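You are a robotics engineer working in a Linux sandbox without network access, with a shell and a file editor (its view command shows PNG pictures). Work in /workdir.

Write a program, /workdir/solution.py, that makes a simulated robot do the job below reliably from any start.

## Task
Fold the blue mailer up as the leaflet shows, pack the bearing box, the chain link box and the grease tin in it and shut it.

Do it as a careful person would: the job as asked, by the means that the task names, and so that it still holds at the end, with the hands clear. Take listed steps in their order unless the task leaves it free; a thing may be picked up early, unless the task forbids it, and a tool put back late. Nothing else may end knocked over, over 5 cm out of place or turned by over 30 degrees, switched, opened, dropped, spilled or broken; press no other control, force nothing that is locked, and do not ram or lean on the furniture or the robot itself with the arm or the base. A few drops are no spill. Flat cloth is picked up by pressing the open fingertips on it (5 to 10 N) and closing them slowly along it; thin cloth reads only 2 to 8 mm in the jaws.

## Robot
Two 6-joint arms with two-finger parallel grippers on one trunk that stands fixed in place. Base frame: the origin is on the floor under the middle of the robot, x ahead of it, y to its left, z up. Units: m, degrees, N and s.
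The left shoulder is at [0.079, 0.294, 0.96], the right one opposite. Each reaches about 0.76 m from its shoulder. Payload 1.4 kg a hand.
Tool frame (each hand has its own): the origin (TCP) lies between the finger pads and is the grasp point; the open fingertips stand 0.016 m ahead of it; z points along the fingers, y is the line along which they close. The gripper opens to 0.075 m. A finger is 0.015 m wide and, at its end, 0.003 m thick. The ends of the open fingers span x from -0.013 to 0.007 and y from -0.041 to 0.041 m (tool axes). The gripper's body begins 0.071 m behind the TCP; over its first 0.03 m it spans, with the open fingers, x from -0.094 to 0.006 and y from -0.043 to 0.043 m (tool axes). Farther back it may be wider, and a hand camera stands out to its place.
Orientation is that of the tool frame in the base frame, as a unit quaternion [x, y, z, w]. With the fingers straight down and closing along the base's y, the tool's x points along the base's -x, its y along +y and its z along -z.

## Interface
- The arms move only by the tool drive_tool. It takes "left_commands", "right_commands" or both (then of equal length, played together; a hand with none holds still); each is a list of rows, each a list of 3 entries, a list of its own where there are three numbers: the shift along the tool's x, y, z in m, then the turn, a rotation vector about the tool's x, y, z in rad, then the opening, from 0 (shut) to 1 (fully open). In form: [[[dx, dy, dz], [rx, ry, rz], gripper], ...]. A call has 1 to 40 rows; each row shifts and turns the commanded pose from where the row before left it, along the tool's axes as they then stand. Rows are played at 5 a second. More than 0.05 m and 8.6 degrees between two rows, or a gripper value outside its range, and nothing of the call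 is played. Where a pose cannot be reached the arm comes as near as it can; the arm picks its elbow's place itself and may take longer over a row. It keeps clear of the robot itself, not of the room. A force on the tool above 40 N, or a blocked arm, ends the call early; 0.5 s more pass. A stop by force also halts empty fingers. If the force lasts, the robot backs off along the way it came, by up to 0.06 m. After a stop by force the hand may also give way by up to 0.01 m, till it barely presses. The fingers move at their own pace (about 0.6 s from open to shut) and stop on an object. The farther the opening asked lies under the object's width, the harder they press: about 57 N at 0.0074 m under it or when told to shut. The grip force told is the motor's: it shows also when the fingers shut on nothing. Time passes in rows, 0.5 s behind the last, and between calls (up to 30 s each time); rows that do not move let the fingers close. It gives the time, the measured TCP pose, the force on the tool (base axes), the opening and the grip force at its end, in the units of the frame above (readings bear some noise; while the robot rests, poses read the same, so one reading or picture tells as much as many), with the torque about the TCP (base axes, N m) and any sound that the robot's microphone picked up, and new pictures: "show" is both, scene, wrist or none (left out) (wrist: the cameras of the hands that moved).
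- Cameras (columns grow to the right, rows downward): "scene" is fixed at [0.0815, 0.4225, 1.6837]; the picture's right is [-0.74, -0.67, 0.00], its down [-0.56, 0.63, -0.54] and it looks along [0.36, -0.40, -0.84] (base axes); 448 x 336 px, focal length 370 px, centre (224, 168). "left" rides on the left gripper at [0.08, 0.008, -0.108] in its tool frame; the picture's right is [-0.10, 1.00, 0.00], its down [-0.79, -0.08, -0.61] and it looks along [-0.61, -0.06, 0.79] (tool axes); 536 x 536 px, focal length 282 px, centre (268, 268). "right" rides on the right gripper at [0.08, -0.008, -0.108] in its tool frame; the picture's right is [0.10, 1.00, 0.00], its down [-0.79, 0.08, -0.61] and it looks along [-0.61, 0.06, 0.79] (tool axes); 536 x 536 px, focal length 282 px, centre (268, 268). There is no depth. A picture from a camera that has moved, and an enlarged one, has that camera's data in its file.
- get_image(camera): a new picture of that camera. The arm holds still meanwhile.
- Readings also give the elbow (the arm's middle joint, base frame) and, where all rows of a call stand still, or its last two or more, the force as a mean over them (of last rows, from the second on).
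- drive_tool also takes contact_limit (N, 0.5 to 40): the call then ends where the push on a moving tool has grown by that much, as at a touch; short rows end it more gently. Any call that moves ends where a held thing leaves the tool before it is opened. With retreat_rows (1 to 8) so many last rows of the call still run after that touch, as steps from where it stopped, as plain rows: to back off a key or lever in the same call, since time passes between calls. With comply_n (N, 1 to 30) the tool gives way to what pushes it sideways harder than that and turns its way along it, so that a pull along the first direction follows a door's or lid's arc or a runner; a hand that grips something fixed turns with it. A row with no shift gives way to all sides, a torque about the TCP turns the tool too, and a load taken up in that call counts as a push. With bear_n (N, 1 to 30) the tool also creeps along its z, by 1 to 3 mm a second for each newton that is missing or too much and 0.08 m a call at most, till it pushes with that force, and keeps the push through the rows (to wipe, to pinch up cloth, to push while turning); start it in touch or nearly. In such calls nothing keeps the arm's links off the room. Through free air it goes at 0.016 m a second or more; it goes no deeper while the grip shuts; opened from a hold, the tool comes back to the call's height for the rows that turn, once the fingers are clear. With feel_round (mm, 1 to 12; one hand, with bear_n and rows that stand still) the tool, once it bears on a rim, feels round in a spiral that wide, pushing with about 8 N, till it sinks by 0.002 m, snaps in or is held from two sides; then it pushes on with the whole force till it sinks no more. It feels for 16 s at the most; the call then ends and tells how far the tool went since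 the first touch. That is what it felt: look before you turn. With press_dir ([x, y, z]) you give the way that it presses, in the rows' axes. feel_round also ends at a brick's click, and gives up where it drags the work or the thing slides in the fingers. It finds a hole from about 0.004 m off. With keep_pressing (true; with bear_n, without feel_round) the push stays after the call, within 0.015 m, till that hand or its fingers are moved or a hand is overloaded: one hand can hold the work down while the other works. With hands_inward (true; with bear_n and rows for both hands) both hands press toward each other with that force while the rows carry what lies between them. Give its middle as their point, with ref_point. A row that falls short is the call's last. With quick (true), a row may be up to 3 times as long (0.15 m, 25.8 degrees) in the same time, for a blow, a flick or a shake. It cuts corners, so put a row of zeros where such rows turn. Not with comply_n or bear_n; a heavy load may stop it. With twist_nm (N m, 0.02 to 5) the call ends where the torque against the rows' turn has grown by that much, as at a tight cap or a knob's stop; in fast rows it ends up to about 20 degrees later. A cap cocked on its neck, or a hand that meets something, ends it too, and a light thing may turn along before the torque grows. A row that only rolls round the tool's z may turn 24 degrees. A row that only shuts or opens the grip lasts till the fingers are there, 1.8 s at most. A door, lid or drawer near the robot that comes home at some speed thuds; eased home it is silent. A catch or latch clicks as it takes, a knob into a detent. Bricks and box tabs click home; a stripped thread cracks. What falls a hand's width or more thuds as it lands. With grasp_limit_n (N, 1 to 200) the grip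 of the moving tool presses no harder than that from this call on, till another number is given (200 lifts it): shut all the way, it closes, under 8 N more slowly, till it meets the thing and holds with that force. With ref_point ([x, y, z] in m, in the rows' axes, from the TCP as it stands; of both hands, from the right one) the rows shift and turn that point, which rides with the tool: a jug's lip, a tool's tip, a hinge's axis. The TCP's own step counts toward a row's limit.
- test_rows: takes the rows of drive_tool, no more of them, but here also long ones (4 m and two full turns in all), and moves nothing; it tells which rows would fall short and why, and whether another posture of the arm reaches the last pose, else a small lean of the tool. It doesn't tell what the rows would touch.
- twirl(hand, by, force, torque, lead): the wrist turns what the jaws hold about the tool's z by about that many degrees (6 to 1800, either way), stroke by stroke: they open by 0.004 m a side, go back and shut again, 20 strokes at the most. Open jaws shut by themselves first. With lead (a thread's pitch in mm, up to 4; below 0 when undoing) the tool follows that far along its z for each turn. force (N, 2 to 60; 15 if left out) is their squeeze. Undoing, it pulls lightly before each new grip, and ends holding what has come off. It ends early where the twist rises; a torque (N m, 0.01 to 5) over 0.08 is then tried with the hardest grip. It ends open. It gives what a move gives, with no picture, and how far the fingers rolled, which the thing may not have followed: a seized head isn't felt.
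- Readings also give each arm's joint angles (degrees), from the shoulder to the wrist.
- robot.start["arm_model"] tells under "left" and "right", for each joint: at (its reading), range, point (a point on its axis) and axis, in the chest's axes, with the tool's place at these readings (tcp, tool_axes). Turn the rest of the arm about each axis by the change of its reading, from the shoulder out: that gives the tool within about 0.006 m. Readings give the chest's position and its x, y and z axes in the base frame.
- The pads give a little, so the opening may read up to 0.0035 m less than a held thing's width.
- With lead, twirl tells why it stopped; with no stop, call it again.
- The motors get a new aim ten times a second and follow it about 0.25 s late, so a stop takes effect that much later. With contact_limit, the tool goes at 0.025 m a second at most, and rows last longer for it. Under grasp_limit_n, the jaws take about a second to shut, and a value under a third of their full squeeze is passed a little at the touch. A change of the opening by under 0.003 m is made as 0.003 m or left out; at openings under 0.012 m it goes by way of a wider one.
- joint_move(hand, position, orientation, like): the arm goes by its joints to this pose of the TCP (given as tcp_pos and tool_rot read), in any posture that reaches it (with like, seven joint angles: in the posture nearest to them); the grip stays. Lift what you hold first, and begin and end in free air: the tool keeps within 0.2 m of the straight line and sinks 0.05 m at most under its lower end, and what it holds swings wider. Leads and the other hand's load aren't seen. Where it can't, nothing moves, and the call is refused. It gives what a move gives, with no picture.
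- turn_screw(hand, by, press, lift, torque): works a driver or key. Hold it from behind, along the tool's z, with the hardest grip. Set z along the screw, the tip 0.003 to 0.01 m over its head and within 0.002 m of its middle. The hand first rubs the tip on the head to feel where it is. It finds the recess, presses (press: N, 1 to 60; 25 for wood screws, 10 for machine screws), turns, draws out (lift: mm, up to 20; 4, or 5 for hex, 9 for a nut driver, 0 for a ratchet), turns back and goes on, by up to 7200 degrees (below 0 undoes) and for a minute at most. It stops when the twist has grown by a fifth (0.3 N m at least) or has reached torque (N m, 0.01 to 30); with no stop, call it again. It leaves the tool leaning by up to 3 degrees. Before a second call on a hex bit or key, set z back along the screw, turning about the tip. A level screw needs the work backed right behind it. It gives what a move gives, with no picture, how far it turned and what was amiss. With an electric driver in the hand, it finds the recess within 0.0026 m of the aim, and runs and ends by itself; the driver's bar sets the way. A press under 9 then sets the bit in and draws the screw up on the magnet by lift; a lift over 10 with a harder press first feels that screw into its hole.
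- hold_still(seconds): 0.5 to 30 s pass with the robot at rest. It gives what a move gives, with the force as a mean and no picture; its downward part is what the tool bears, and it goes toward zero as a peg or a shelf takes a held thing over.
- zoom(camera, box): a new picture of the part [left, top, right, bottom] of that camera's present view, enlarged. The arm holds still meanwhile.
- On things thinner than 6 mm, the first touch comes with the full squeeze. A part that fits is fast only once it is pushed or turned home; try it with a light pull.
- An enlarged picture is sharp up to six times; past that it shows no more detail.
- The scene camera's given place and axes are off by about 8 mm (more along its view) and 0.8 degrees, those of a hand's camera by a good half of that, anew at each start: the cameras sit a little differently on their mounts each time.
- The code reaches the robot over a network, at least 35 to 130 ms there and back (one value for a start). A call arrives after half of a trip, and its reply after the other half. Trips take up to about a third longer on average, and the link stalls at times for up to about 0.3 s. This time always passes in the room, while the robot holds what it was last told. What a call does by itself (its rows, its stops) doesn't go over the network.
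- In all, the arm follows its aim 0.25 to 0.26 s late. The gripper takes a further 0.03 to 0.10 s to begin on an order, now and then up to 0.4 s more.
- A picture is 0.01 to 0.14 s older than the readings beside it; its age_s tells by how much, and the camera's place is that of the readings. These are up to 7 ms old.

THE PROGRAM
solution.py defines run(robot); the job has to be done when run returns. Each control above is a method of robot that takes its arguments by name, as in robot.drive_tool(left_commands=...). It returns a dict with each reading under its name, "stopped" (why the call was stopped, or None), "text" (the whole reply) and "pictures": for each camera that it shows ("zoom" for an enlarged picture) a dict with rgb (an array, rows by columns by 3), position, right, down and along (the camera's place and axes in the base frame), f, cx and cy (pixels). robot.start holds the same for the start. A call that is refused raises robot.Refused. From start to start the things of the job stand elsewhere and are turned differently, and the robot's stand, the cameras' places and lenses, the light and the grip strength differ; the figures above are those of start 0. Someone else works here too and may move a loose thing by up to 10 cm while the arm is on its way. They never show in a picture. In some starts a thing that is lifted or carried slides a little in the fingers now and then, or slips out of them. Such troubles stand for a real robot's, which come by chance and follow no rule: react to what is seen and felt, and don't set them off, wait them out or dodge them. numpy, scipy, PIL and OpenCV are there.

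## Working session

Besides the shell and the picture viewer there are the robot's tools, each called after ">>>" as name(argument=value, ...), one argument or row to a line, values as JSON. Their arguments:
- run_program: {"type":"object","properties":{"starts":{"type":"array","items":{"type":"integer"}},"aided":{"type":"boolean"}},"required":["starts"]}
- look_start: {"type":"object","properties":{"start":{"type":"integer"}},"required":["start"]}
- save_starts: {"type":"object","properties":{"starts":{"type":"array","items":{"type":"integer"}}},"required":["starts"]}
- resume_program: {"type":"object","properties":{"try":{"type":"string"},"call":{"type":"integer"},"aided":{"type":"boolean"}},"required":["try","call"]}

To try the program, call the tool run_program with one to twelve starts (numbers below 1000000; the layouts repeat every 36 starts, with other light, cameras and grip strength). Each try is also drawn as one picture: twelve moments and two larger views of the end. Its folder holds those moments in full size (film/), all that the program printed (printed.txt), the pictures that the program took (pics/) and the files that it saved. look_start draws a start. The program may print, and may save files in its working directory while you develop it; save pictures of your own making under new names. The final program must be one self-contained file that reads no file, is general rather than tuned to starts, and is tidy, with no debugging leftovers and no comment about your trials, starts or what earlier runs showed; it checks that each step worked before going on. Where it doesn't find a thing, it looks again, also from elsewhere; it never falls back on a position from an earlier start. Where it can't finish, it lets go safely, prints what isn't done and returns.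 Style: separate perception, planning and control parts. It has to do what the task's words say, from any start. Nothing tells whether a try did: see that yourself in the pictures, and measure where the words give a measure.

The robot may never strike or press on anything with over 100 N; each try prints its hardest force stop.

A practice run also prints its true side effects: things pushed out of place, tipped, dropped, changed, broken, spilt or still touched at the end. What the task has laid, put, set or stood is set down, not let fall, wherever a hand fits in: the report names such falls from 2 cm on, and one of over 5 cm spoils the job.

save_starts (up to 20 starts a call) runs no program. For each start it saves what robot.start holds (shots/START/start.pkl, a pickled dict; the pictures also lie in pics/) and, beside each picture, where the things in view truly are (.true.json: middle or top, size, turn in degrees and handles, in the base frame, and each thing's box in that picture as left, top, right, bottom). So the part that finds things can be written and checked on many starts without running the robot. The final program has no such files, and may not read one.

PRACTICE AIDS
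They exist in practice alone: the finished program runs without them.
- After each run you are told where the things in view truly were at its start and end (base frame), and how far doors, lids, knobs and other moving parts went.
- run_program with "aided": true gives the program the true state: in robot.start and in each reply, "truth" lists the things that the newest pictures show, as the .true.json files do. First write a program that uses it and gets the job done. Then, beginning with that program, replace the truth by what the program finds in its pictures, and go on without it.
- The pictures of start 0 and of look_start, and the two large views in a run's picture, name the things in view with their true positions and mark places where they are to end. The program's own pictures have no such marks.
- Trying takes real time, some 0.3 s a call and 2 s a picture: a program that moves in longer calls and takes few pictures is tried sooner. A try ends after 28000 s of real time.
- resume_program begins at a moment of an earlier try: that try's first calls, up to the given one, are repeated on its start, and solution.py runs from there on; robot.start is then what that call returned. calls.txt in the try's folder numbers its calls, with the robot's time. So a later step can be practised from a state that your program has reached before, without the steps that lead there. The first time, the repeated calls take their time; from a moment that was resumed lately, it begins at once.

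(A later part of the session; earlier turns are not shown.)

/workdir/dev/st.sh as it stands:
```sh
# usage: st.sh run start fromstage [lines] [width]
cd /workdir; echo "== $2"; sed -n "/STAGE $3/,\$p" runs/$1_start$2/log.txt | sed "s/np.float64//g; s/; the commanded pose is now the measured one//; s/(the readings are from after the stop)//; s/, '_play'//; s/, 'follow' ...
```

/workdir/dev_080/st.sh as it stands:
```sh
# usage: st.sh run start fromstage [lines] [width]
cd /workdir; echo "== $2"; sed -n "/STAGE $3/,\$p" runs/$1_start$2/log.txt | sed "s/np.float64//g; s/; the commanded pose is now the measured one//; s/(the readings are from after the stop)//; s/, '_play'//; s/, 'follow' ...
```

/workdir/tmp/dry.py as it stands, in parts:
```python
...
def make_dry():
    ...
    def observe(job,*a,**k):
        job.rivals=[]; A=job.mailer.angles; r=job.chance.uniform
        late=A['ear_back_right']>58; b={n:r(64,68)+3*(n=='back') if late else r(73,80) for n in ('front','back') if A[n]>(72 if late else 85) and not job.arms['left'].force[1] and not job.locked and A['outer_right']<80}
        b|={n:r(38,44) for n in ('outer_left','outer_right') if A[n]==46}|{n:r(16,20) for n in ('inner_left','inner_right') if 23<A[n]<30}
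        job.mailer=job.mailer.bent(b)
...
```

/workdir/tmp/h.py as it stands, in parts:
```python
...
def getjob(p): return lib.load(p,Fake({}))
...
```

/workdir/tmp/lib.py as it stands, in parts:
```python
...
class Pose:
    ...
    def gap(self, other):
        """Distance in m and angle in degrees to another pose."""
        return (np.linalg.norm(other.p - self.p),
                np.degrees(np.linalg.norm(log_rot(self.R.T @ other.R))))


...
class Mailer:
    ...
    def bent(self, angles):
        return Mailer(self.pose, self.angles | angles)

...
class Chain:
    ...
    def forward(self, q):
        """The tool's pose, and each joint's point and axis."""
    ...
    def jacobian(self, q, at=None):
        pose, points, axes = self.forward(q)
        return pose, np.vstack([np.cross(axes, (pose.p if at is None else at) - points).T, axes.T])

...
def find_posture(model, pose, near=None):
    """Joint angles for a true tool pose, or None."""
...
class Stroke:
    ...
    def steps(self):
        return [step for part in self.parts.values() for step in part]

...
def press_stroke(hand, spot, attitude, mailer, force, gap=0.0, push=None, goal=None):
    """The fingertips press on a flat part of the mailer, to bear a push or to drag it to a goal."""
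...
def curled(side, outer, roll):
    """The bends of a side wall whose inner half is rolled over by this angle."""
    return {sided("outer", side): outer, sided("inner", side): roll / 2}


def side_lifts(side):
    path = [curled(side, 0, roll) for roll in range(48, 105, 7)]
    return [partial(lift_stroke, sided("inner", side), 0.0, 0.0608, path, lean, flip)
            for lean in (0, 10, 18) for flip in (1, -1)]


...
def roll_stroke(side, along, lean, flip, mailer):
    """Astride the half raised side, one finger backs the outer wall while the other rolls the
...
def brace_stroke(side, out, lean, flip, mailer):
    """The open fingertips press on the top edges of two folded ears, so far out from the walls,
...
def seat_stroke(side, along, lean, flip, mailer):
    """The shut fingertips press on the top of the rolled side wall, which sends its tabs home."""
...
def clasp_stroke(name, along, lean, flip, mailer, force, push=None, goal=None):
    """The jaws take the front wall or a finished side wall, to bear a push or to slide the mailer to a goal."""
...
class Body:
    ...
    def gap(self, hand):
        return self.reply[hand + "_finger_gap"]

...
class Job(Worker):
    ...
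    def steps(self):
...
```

```bash
cd /workdir; ls runs | tail -4; sh dev/st.sh 081 6 s09 90 150
```

```text
080_start7
080_start9
081_start6
082_start3
== 6
STAGE s09 roll in the right side wall #321 t748
plan R roll -1 -0.01 26 -1 m11 
plan L press left [0  0.055 0  ] (40, -50, 0) m6 
plan L press left [0  0.04 0 ] (28, -25, 45) m14 5s
      #322 M=[0.373, 0.234, 0.741] -4 t0
  see#325 [0.374 0.232] -4 s0.82/214 innerL=23(7) innerR=20(29) 
  see#329 [0.375 0.233] -4 s0.93/224 innerL=23(7) innerR=19(29) 
     > approach err [3 0 1] F [-3 -4  0] gap 20.5 41 11 29 66 69
      #332 ebR=105 efR=103 innerR=60 outerR=95 topR=26
     > sweep err [ 6 -1  2] F [-1 -3  3] gap 42.1 95 26 60 66 69
  see#335 [0.374 0.23 ] -4 s0.90/390 front=65 back=69 ebL=71 efL=73 innerL=24(7) ebR=95(105) efR=96(103) innerR=44(61) 
  see#335 [0.374 0.23 ] -4 s0.69/378 front=65 back=69 ebL=71 efL=73 innerL=23(7) ebR=75(105) efR=74(103) outerR=41(95) innerR=19(61) 
plan L brace 1 0.042 24 1 m13 
  see#337 [0.372 0.231] -4 s0.86/257 innerL=23(7) ebR=95(105) efR=96(103) innerR=45(62) 
     > approach err [2 1 2] F [-1 -1  1] gap 73.4 33 37 7 66 69
     > press err [ 1  0 -1] F [ 1  2 13] gap 73.2 33 37 7 66 69
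      #342 ebL=88 ebR=90 efL=89 efR=90 innerR=70 outerR=90
     > work err [1 3 1] F [0 0 9] gap 22.4 33 37 7 66 69
  see#344 [0.373 0.232] -4 s0.89/360 front=86(66) back=85(69) ebL=88 efL=89 innerL=23(7) ebR=95(90) efR=96(90) innerR=48(70) [floor]
  see#347 [0.373 0.232] -4 s0.90/349 front=87(66) back=86(69) ebL=90 efL=90 innerL=23(7) ebR=95(90) efR=96(90) innerR=49(70) [floor]
      #348 ebL=93 efL=93 innerR=132 topR=29
     > work err [ -6  -2 -17] F [-1 -1  1] gap 28.4 90 29 132 66 69
      #349 innerR=121 topR=58 M=[0.371, 0.23, 0.745] -4 t2
     > pinch err [ -4  -4 -10] F [ 2  4 -4] gap 8.4 90 58 121 66 69
      #350 M=[0.372, 0.23, 0.741] -4 t0
     > ease err [ -6  -5 -19] F [2 6 3] gap 8.6 90 59 120 66 69
     > iron err [ -9  -5 -13] F [-2 -2 20] gap 8.9 90 61 119 66 69
      #352 innerR=119 topR=61
     > relax err [-6 -3 -7] F [-1 -1  6] gap 8.9 90 61 119 66 69
      #353 ebR=84 efR=84 innerR=77 outerR=53 topR=34
     > leave err [ 0 -2 -5] F [ 1  2 -2] gap 30.0 53 34 77 66 69
      #354 ebL=71 ebR=79 efL=72 efR=75
  see#356 [0.372 0.227] -4 s0.79/403 front=73(66) back=79(69) innerL=22(7) ebR=95(79) efR=95(75) outerR=90(53) innerR=89(77) [outerR, innerR]
  see#356 [0.372 0.228] -4 s0.88/426 front=73(66) back=79(69) innerL=22(7) ebR=73(79) outerR=52 innerR=56(77) 
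      #357 back=80 front=73
  see#358 [0.372 0.227] -4 s0.87/629 front=73 back=79 innerL=22(7) ebR=95(79) efR=94(75) outerR=53 innerR=56(77) 
  see#358 [0.372 0.228] -4 s0.89/619 front=73 back=79 innerL=22(7) ebR=73(79) efR=78(75) outerR=53 innerR=56(77) 
  see#358 [0.372 0.227] -4 s0.88/620 front=73 back=79 innerL=22(7) ebR=73(79) efR=78(75) outerR=53 innerR=56(77) 
plan R roll -1 -0.018 20 -1 m12 
plan L press left [-0.008 0.055 0  ] (40, -50, 0) m6 
plan L press left [0  0.04 0 ] (28, -25, 45) m15 4s
  see#360 [0.373 0.228] -4 s0.88/206 innerL=23(7) efR=78(75) innerR=54(77) 
  see#365 [0.373 0.23 ] -4 s0.84/285 innerL=23(7) innerR=55(77) 
      #366 efR=96 outerR=63
     > approach err [1 3 6] F [-1 -3  4] gap 40.2 63 35 77 72 78
      #369 back=77 ebR=89 efR=90 outerR=89
     > sweep err [ 2  0 -3] F [-2 -6  0] gap 40.2 89 32 76 72 77
      #370 efR=86 outerR=81 M=[0.372, 0.24, 0.741] -5 t0
  see#372 [0.372 0.238] -5 s0.87/394 front=72 back=76 ebL=71 efL=73 innerL=23(7) ebR=95(87) efR=95(86) innerR=56(78) 
  see#372 [0.373 0.238] -5 s0.73/362 front=72 back=76 ebL=72 efL=73 innerL=23(7) ebR=77(87) efR=78(86) outerR=54(81) innerR=56(78) 
plan L brace 1 0.049 24 1 m12 
      #373 ebR=87
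  see#374 [0.371 0.239] -5 s0.90/242 innerL=22(7) ebR=95(87) efR=95(86) innerR=56(78) 
     > approach err [ 0 -1 -1] F [2 0 2] gap 44.0 32 37 7 72 77
     > press err [ 1 -1  0] F [ 0  2 12] gap 43.5 32 37 7 72 77
      #377 outerL=24 outerR=77 M=[0.37, 0.247, 0.741] -4 t0
     > work err [-10  -1 -13] F [0 0 0] gap 10.3 24 37 7 72 77
  see#379 [0.371 0.244] -4 s0.49/268 front=91(72) back=79 ebL=85(71) efL=90(72) outerL=32(24) innerL=22(7) ebR=95(86) efR=95(86) innerR=57(79) [ebL, e
      #380 front=77
  see#382 [0.371 0.245] -4 s0.72/334 front=91(77) back=79 ebL=74(71) efL=89(72) innerL=21(7) ebR=95(86) efR=95(86) innerR=57(79) [front, efL, floor]
      #383 efL=66
  see#385 [0.37  0.245] -4 s0.75/333 front=91(77) back=79 ebL=72 efL=88(66) innerL=22(7) ebR=95(86) efR=95(86) innerR=57(79) [front, efL, floor]
      #386 efL=61
  see#388 [0.37  0.246] -4 s0.73/343 front=91(77) back=79(77) ebL=71 efL=90(61) innerL=22(7) ebR=95(86) efR=94(86) innerR=57(79) [front, efL, floor]
  see#391 [0.369 0.246] -3 s0.75/348 front=91(77) back=79 ebL=71 efL=86(59) innerL=22(7) ebR=95(86) efR=94(86) innerR=56(79) [efL, floor]
      #392 efL=58
FAIL the walls would not stand upright [work, attempt, close_side, roll_side, brace]
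free_hands #392
      #394 ebR=79 efR=75 front=73 outerR=54
  see#402 [0.366 0.248] -4 s0.64/239 front=74 back=79 efL=85(58) innerL=23(7) ebR=95(79) efR=94(75) outerR=77(54) innerR=56(77) [front, outerR, innerR
  see#402 [0.366 0.248] -4 s0.64/239 front=74 back=79 efL=85(58) innerL=23(7) ebR=95(79) efR=94(75) outerR=77(54) innerR=56(77) [front, outerR, innerR
  see#404 [0.368 0.247] -3 s0.74/437 front=73 back=79 efL=85(58) innerL=23(7) ebR=95(79) efR=94(75) outerR=56 innerR=34(77) [front, innerR]
  see#404 [0.368 0.247] -4 s0.75/437 front=73 back=79 efL=84(58) innerL=23(7) ebR=95(79) efR=94(75) outerR=56 innerR=33(77) [innerR]
  see#404 [0.368 0.247] -3 s0.74/474 front=73 back=79 efL=85(58) innerL=23(7) ebR=95(79) efR=94(75) outerR=56 innerR=6(77) [front]
  see#406 [0.368 0.247] -3 s0.76/622 front=73 back=79 efL=86(58) innerL=22(7) ebR=95(79) efR=94(75) outerR=56 innerR=55(77) 
  see#406 [0.368 0.247] -3 s0.75/645 front=73 back=79 efL=84(58) innerL=22(7) ebR=95(79) efR=94(75) outerR=55 innerR=44(77) [innerR]
  see#406 [0.368 0.247] -3 s0.73/681 front=73 back=79 efL=85(58) innerL=22(7) ebR=95(79) efR=93(75) outerR=58(54) innerR=3(77) 
  see#406 [0.368 0.247] -3 s0.73/699 front=73 back=79 efL=86(58) innerL=22(7) ebR=95(79) efR=94(75) outerR=56 innerR=7(77) 
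plan R roll -1 -0.01 26 -1 m9 
plan L press left [0  0.055 0  ] (50, -50, 0) m6 
plan L press left [0  0.04 0 ] (28, -25, 45) m13 4s
  see#408 [0.369 0.249] -4 s0.69/190 efL=86(58) innerL=23(7) ebR=94(79) efR=94(75) outerR=58(54) innerR=7(77) 
  see#412 [0.37  0.248] -4 s0.63/253 efL=86(58) innerL=23(7) ebR=94(79) efR=93(75) innerR=7(77) 
     > approach err [ 0 -1  0] F [-2 -3  0] gap 29.2 54 34 77 73 79
      #415 efR=93 outerR=62
     > sweep err [14  9 18] F [ 0 -3  5] gap 40.0 62 35 76 73 76
  see#418 [0.368 0.249] -3 s0.64/343 front=72 back=77 ebL=72 efL=84(58) innerL=23(7) ebR=95(80) outerR=87(62) innerR=44(76) [efL]
  see#418 [0.369 0.249] -3 s0.61/353 front=72 back=77 ebL=73 efL=85(58) innerL=23(7) ebR=95(80) innerR=7(76) [efL]
plan L brace 1 0.034 24 1 m12 
  see#420 [0.366 0.247] -3 s0.79/317 efL=84(58) innerL=21(7) ebR=95(80) outerR=83(62) innerR=44(76) 
```

```bash
cd /workdir; sh dev/st.sh 082 3 s07 130 140
```

```text
== 3
STAGE s07 raise the right side wall #246 t589
plan R lift inner_right 0.0 0.061 10 -1 m11 
plan L press left [0  0.025 0  ] (15, 0, 0) m24 
drag [0.374 0.236] -3 press right [ 0  -0.185 0  ] (15, 0, 0) m16 press left [0  0.185 0  ] (0, 0, 0) m26
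      #247 M=[0.414, 0.222, 0.742] -25 t0
  see#251 [0.407 0.222] -25 s0.91/318 
      #254 M=[0.391, 0.234, 0.742] -8 t0
  see#256 [0.383 0.234] -8 s0.93/189 [floor]
      #257 M=[0.384, 0.236, 0.742] -5 t0
  see#259 [0.378 0.237] -5 s0.91/185 [floor]
plan R lift inner_right 0.0 0.061 10 -1 m11 
plan L press left [0  0.025 0  ] (15, 0, 0) m22 
  see#263 [0.378 0.236] -5 s0.93/150 
  see#267 [0.379 0.236] -5 s0.95/118 
  see#274 [0.379 0.235] -5 s0.92/290 ebR=72 outerR=0 innerR=-0 
  see#274 [0.379 0.235] -5 s0.92/291 ebR=72 outerR=0 innerR=-0 
  see#276 [0.379 0.236] -5 s0.90/502 ebR=72 outerR=-0 innerR=0 
  see#276 [0.379 0.236] -5 s0.90/503 ebR=72 outerR=0 innerR=0 
  see#276 [0.379 0.236] -5 s0.90/503 ebR=72 outerR=0 innerR=0 
plan R lift inner_right 0.0 0.061 10 -1 m11 
  see#279 [0.378 0.236] -5 s0.97/120 
  see#286 [0.379 0.235] -5 s0.92/292 ebR=72 outerR=0 innerR=-0 
  see#286 [0.379 0.235] -5 s0.92/293 ebR=72 outerR=1 innerR=-0 
  see#288 [0.379 0.236] -5 s0.94/453 ebR=72 outerR=0 innerR=-0 
  see#288 [0.379 0.236] -5 s0.93/455 ebR=72 outerR=0 innerR=-0 
  see#288 [0.379 0.236] -5 s0.93/455 ebR=72 outerR=0 innerR=-0 
plan R lift inner_right 0.0 0.061 10 -1 m12 
  see#291 [0.378 0.236] -5 s0.96/119 
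      #294 topR=3
  see#297 [0.378 0.235] -5 s0.91/287 ebR=72 outerR=-0 innerR=3 
  see#297 [0.378 0.235] -5 s0.91/287 ebR=72 outerR=-0 innerR=3 
  see#299 [0.377 0.236] -5 s0.90/412 ebR=71 outerR=-0 innerR=3 
  see#299 [0.377 0.236] -5 s0.90/412 ebR=71 outerR=-0 innerR=3 
  see#299 [0.377 0.236] -5 s0.90/412 ebR=71 outerR=-0 innerR=3 
plan R lift inner_right 0.0 0.061 10 -1 m11 
  see#302 [0.378 0.236] -5 s0.95/113 
      #305 innerR=49 topR=36
      #307 innerR=24 topR=16
  see#309 [0.378 0.237] -5 s0.92/285 ebR=72 outerR=-1 innerR=20(24) 
  see#309 [0.378 0.237] -5 s0.92/285 ebR=72 outerR=-1 innerR=20(24) 
plan R raise_side -1 -0.01 26 -1 m15 
plan L press left [0  0.025 0  ] (40, -25, 0) m13 
  see#312 [0.378 0.236] -4 s0.90/221 innerR=20(24) 
  see#317 [0.381 0.237] -5 s0.86/195 innerR=20(24) 
      #319 ebR=101 efR=101 innerR=48 outerR=94 topR=35
      #320 ebR=72 efR=76 innerR=24 outerR=46 topR=17
  see#322 [0.38  0.236] -5 s0.83/373 ebR=72 outerR=45 innerR=21(24) 
  see#322 [0.381 0.236] -5 s0.61/352 ebR=77(72) outerR=28(46) innerR=20(24) [ebR, outerR, innerR]
STAGE s08 raise the left side wall #322 t799
plan L lift inner_left 0.0 0.061 0 -1 m17 
plan R press right [ 0  -0.025 0  ] (40, -25, 0) m21 
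  see#326 [0.379 0.236] -5 s0.91/146 innerR=21(24) 
  see#330 [0.379 0.235] -5 s0.95/126 innerR=21(24) 
  see#338 [0.379 0.236] -5 s0.74/191 ebL=70 outerL=-0 innerL=1 innerR=21(24) 
  see#338 [0.379 0.236] -5 s0.76/192 ebL=70 outerL=0 innerL=-0 innerR=21(24) 
  see#340 [0.379 0.236] -5 s0.84/351 ebL=70 outerL=0 innerL=-0 innerR=21(24) 
  see#340 [0.379 0.236] -5 s0.84/351 ebL=70 outerL=0 innerL=-0 innerR=21(24) 
  see#340 [0.379 0.236] -5 s0.84/351 ebL=70 outerL=0 innerL=-0 innerR=21(24) 
plan L lift inner_left 0.0 0.061 0 -1 m19 
  see#343 [0.377 0.236] -5 s0.95/126 innerR=21(24) 
      #347 innerL=19 topL=50
      #348 topL=74
      #349 innerL=7 topL=35
  see#351 [0.379 0.235] -5 s0.78/180 ebL=70 outerL=1 innerL=21(7) innerR=21(24) 
  see#351 [0.379 0.235] -5 s0.79/180 ebL=70 outerL=1 innerL=21(7) innerR=21(24) 
plan L raise_side 1 -0.01 26 -1 m40 
  see#354 [0.38  0.235] -4 s0.92/246 innerL=21(7) innerR=21(24) 
      #357 ebL=108 efL=106 innerL=15 outerL=85 topL=74
      #358 ebL=71 efL=73 innerL=7 outerL=40 topL=40
  see#360 [0.378 0.236] -5 s0.72/314 ebL=70 outerL=40 innerL=24(7) innerR=21(24) [ebL]
  see#360 [0.379 0.236] -5 s0.45/294 ebL=80(71) outerL=6(40) innerL=21(7) innerR=21(24) [ebL, outerL, innerL, floor]
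  see#360 [0.378 0.236] -5 s0.72/314 ebL=70 outerL=40 innerL=24(7) innerR=21(24) [ebL]
  see#362 [0.378 0.235] -5 s0.79/543 ebL=69 outerL=41 innerL=23(7) innerR=21(24) 
  see#362 [0.379 0.235] -5 s0.49/479 ebL=71 outerL=6(40) innerL=21(7) innerR=21(24) [ebL, outerL, innerL, floor]
  see#362 [0.378 0.235] -5 s0.79/544 ebL=69 outerL=41 innerL=23(7) innerR=21(24) 
STAGE s09 roll in the right side wall #362 t916
plan R roll -1 -0.01 26 -1 m13 
plan L press left [-0.008 0.055 0  ] (40, -50, 0) m6 
plan L press left [0  0.04 0 ] (28, -25, 45) m14 5s
  see#366 [0.379 0.235] -5 s0.97/224 innerL=24(7) innerR=21(24) 
  see#370 [0.381 0.237] -5 s0.93/218 innerL=24(7) innerR=21(24) 
     > approach err [ 0 -2 -2] F [-3 -3  1] gap 21.5 45 17 24 66 70
      #373 ebR=102 efR=101 innerR=49 outerR=94 topR=35
     > sweep err [ 5 -1  4] F [-1 -4  3] gap 40.6 94 35 49 66 70
  see#376 [0.379 0.235] -5 s0.94/362 front=66 back=70 ebL=71 efL=74 innerL=25(7) ebR=95(102) efR=99(101) innerR=43(49) 
  see#376 [0.379 0.235] -5 s0.71/331 front=66 back=70 ebL=71 efL=74 innerL=25(7) ebR=73(102) efR=75(101) outerR=45(94) innerR=21(49) 
plan L brace 1 0.049 24 1 m11 
  see#378 [0.379 0.236] -4 s0.93/169 innerL=24(7) ebR=95(102) innerR=43(49) 
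     > approach err [-1 -1 -2] F [0 0 2] gap 56.2 40 40 7 66 70
     > press err [ 1 -3  0] F [ 1  2 13] gap 55.8 40 40 7 66 70
      #381 ebR=91 efL=70 efR=90 outerL=34 outerR=90 topR=42 M=[0.381, 0.237, 0.741] -2 t0
     > work err [-16  -7 -19] F [0 1 1] gap 10.1 34 40 7 66 70
      #382 front=80
  see#383 [0.375 0.238] -2 s0.84/250 front=98(80) back=79(70) ebL=88(71) efL=90(70) outerL=38(34) innerL=22(7) ebR=95(91) efR=99(90) innerR=
      #384 efL=66 outerL=29
  see#386 [0.373 0.24 ] -1 s0.74/282 front=99(79) back=79(70) ebL=85(71) efL=90(66) outerL=36(29) innerL=20(7) ebR=95(90) efR=99(90) innerR=
      #387 efL=61 front=76
  see#389 [0.376 0.24 ] -2 s0.83/281 front=99(76) back=79(70) ebL=81(71) efL=90(61) outerL=31(28) innerL=21(7) ebR=95(89) efR=99(91) innerR=
      #390 efL=56 front=73
  see#392 [0.375 0.24 ] -2 s0.90/299 front=99(73) back=79(70) ebL=78(71) efL=90(56) innerL=21(7) ebR=95(89) efR=99(92) innerR=46(50) [ebL, e
      #393 efL=52 efR=93 front=69
  see#395 [0.374 0.241] -1 s0.90/308 front=100(69) back=79(70) ebL=77(71) efL=90(52) innerL=21(7) ebR=95(89) efR=99(93) innerR=46(50) [ebL, 
      #396 efL=48 front=64
FAIL the walls would not stand upright [work, attempt, close_side, roll_side, brace]
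free_hands #396
      #398 ebR=82 efL=57 efR=76 innerR=29 outerR=64 topR=25 M=[0.367, 0.26, 0.741] -8 t0
      #403 back=79
  see#406 [0.359 0.26 ] -9 s0.91/229 front=118(64) back=78 efL=90(57) outerL=34(31) innerL=22(7) ebR=95(82) efR=99(76) outerR=83(64) innerR=
  see#406 [0.359 0.26 ] -9 s0.89/234 front=121(64) back=78 efL=90(57) outerL=34(31) innerL=22(7) ebR=95(82) efR=99(76) outerR=44(64) innerR=
      #407 ebR=78 outerR=52
  see#408 [0.362 0.26 ] -9 s0.66/326 front=65 back=78 efL=92(57) innerL=23(7) ebR=95(78) efR=99(76) outerR=97(52) innerR=22(26) [outerR, inn
  see#408 [0.362 0.26 ] -9 s0.75/345 front=117(64) back=77 efL=90(57) outerL=33(31) innerL=22(7) ebR=95(78) efR=99(76) outerR=53 innerR=21(2
  see#408 [0.363 0.26 ] -9 s0.72/320 front=65 back=79 efL=91(57) innerL=23(7) ebR=95(78) efR=99(76) outerR=52 innerR=28 [outerR, innerR]
  see#410 [0.362 0.26 ] -8 s0.75/467 front=64 back=79 efL=91(57) innerL=23(7) ebR=93(78) efR=99(76) outerR=52 innerR=24 
  see#410 [0.362 0.26 ] -8 s0.69/483 front=117(64) back=77 efL=90(57) outerL=34(31) innerL=22(7) ebR=94(78) efR=99(76) outerR=53 innerR=24(2
  see#410 [0.361 0.26 ] -8 s0.74/452 front=129(64) back=77 efL=90(57) outerL=34(31) innerL=21(7) ebR=93(78) efR=99(76) outerR=54 innerR=24(2
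plan R roll -1 -0.01 20 1 m3 
plan L press left [-0.008 0.055 0  ] (40, -50, 0) m13 
plan R roll -1 -0.01 26 -1 m14 
plan L press left [-0.008 0.055 0  ] (40, -50, 0) m7 
plan L press left [0  0.04 0 ] (28, -25, 45) m13 4s
drag [0.374 0.236] -3 press right [ 0  -0.04 0 ] (28, 0, 45) m8 press left [0  0.055 0  ] (28, -50, 45) m6
  see#414 [0.36  0.257] -8 s0.84/208 efL=92(57) innerL=23(7) ebR=84(78) efR=99(76) 
      #416 outerR=48
      #417 back=76 ebR=73 outerR=46 M=[0.381, 0.239, 0.741] -6 t0
  see#419 [0.375 0.238] -6 s0.85/116 efL=92(57) innerL=25(7) ebR=84(73) efR=99(75) outerR=52(46) innerR=24(27) [floor]
  see#422 [0.375 0.237] -5 s0.67/126 efL=92(57) innerL=26(7) ebR=84(73) efR=99(75) outerR=52(45) innerR=24(27) [floor]
  see#425 [0.375 0.237] -5 s0.65/120 efL=92(57) innerL=27(7) ebR=84(72) efR=99(75) outerR=52(45) innerR=24(28) [floor]
  see#428 [0.375 0.238] -6 s0.73/113 efL=92(57) innerL=27(7) ebR=84(72) efR=99(75) outerR=52(45) innerR=24(28) [floor]
      #429 M=[0.377, 0.239, 0.741] -6 t0
```

```bash
cd /workdir; for d in runs/080_start*; do grep -n -i -B3 "STOP.*block" $d/log.txt | grep -i "plan\|STOP" | sed "s|^|${d#runs/080_start}: |" | cut -c1-170; done | head -30; grep -h -i "block" runs/080_start*/calls.txt | head -3 | cut -c1-300
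```

```text
1: 199-plan L raise_side 1 -0.01 26 -1 m44 
1: 201:   STOP 372 stopped in row 34 (right hand): the arm was blocked (hand on something outside); the commanded pose is now the measured one
1: 202:FAIL stopped in row 34 (right hand): the arm was blocked (hand on something outside); the commanded pose is now the measured one ['attempt', 'raise_side', 'perform
18: 190-plan L raise_side 1 -0.01 26 -1 m43 
18: 191:   STOP 372 stopped in row 2 (right hand): the arm was blocked (hand on something outside); the commanded pose is now the measured one
18: 192:FAIL stopped in row 2 (right hand): the arm was blocked (hand on something outside); the commanded pose is now the measured one ['raise_side', 'set_up_side', 'set
18: 212-plan L raise_side 1 -0.01 26 -1 m41 
18: 214:   STOP 419 stopped in row 26 (right hand): the arm was blocked (hand on something outside); the commanded pose is now the measured one
18: 215:FAIL stopped in row 26 (right hand): the arm was blocked (hand on something outside); the commanded pose is now the measured one ['attempt', 'raise_side', 'perfor
18: 244-plan L raise_side 1 -0.01 26 -1 m41 
18: 245:   STOP 473 stopped in row 2 (right hand): the arm was blocked (hand on something outside); the commanded pose is now the measured one
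18: 246:FAIL stopped in row 2 (right hand): the arm was blocked (hand on something outside); the commanded pose is now the measured one ['raise_side', 'set_up_side', 'set
18: 261-plan L raise_side 1 -0.01 26 -1 m40 
18: 263:   STOP 510 stopped in row 26 (right hand): the arm was blocked (hand on something outside); the commanded pose is now the measured one
18: 264:FAIL stopped in row 26 (right hand): the arm was blocked (hand on something outside); the commanded pose is now the measured one ['attempt', 'raise_side', 'perfor
2: 256:   STOP 447 stopped in row 12 (right hand): the arm was blocked (hand on something outside); the commanded pose is now the measured one
2: 257:FAIL stopped in row 12 (right hand): the arm was blocked (hand on something outside); the commanded pose is now the measured one ['drag', 'let_go', 'move', 'follow
20: 181-plan L lift inner_left 0.0 0.061 0 -1 m17 
20: 182-plan R press right [ 0  -0.025 0  ] (40, -25, 0) m22 
20: 184:   STOP 335 stopped in row 8 (right hand): the arm was blocked (hand on something outside); the commanded pose is now the measured one
20: 185:FAIL stopped in row 8 (right hand): the arm was blocked (hand on something outside); the commanded pose is now the measured one ['set_up', 'hold', 'take_hold', 'p
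20: 192-plan R press right [ 0  -0.025 0  ] (40, -25, 0) m23 
20: 195:   STOP 353 stopped in row 40 (right hand): the arm was blocked (hand on something outside); the commanded pose is now the measured one
20: 196:FAIL stopped in row 40 (right hand): the arm was blocked (hand on something outside); the commanded pose is now the measured one ['attempt', 'raise_side', 'perfor
20: 200-plan L lift inner_left 0.0 0.061 0 -1 m20 
20: 201-plan R press right [ 0  -0.025 0  ] (40, -25, 0) m22 
20: 203:   STOP 366 stopped in row 8 (right hand): the arm was blocked (hand on something outside); the commanded pose is now the measured one
20: 204:FAIL stopped in row 8 (right hand): the arm was blocked (hand on something outside); the commanded pose is now the measured one ['set_up', 'hold', 'take_hold', 'p
20: 207-plan L lift inner_left 0.0 0.061 0 -1 m21 
20: 208-plan R press right [ 0  -0.025 0  ] (40, -25, 0) m23 
```

```bash
cd /workdir/tmp; cat > q9.py <<'E'
from dry import *
job=getjob('080_start20/s08'); M=job.mailer
def rep(name,hand,stroke):
    m=job.arms[hand].model; q=None; best=None
    for st in stroke.steps():
        q=find_posture(m,st.pose,q)
        if q is None: print(name,'unreach'); return
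        l=m.chain.jacobian(q)[1][:3].T@st.force/m.chain.STIFFNESS
        d=np.linalg.norm(m.chain.forward(q+l)[0].p-m.chain.forward(q)[0].p)
        if best is None or d>best[0]: best=(d,np.degrees(l).round(1),m.chain.forward(q)[0].gap(m.chain.forward(q+l)[0])[1])
    print(name,hand,'%.0f mm'%(best[0]*1e3),best[1],'%.1f deg'%best[2])
rep('floor hold 40 BLOCKS','right',press_stroke('right',np.array([0,-.025,0]),(40,-25,0),M,14,gap=.06))
rep('floor hold 40 left ok','left',press_stroke('left',np.array([0,.025,0]),(40,-25,0),M,14,gap=.06))
rep('floor hold 28 left ok','left',press_stroke('left',np.array([0,.04,0]),(28,-25,45),M,14))
rep('flap hold right ok','right',press_stroke('right',np.array([0,-.19,0]),(15,0,0),M,14,gap=.06))
rep('lift','left',side_lifts(1)[1](M)); rep('lift','right',side_lifts(-1)[3](M.bent(curled(-1,0,0))))
rep('roll','right',roll_stroke(-1,-.01,26,-1,M)); rep('seat','right',seat_stroke(-1,0,26,-1,M)); rep('seat18','right',seat_stroke(-1,0,18,-1,M))
rep('roll','left',roll_stroke(1,-.01,26,-1,M.bent(curled(1,44,42))));rep('brace','left',brace_stroke(1,.042,24,1,M))
rep('clasp','right',clasp_stroke('outer_right',.01,34,-1,M,14))
E
python3 q9.py
```

```text
floor hold 40 BLOCKS right 116 mm [ 0.   5.8  3.4  8.6 -1.6 -0. ] 17.9 deg
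floor hold 40 left ok left 75 mm [0.  3.  2.2 9.6 2.  0.3] 14.9 deg
floor hold 28 left ok left 56 mm [ 0.   3.   2.   5.4  3.4 -1. ] 10.8 deg
flap hold right ok right 57 mm [ 0.   4.5  2.4  1.3  0.7 -0.2] 8.2 deg
lift left 54 mm [ 2.   1.3  1.5  5.  -8.2  2.4] 11.3 deg
lift right 60 mm [ 1.8 -0.1 -1.3 -9.7 -5.6  2.3] 12.6 deg
roll right 92 mm [ 0.   6.7  3.5  2.7 -1.9  0. ] 13.0 deg
seat unreach
seat18 unreach
roll left 78 mm [ 0.   3.8  2.9  8.2 -0.2  0.3] 14.9 deg
brace left 35 mm [0.3 3.1 2.1 0.5 0.6 0.2] 5.8 deg
clasp right 76 mm [ 0.   5.2  2.8  3.1 -3.1  0.1] 11.5 deg
```

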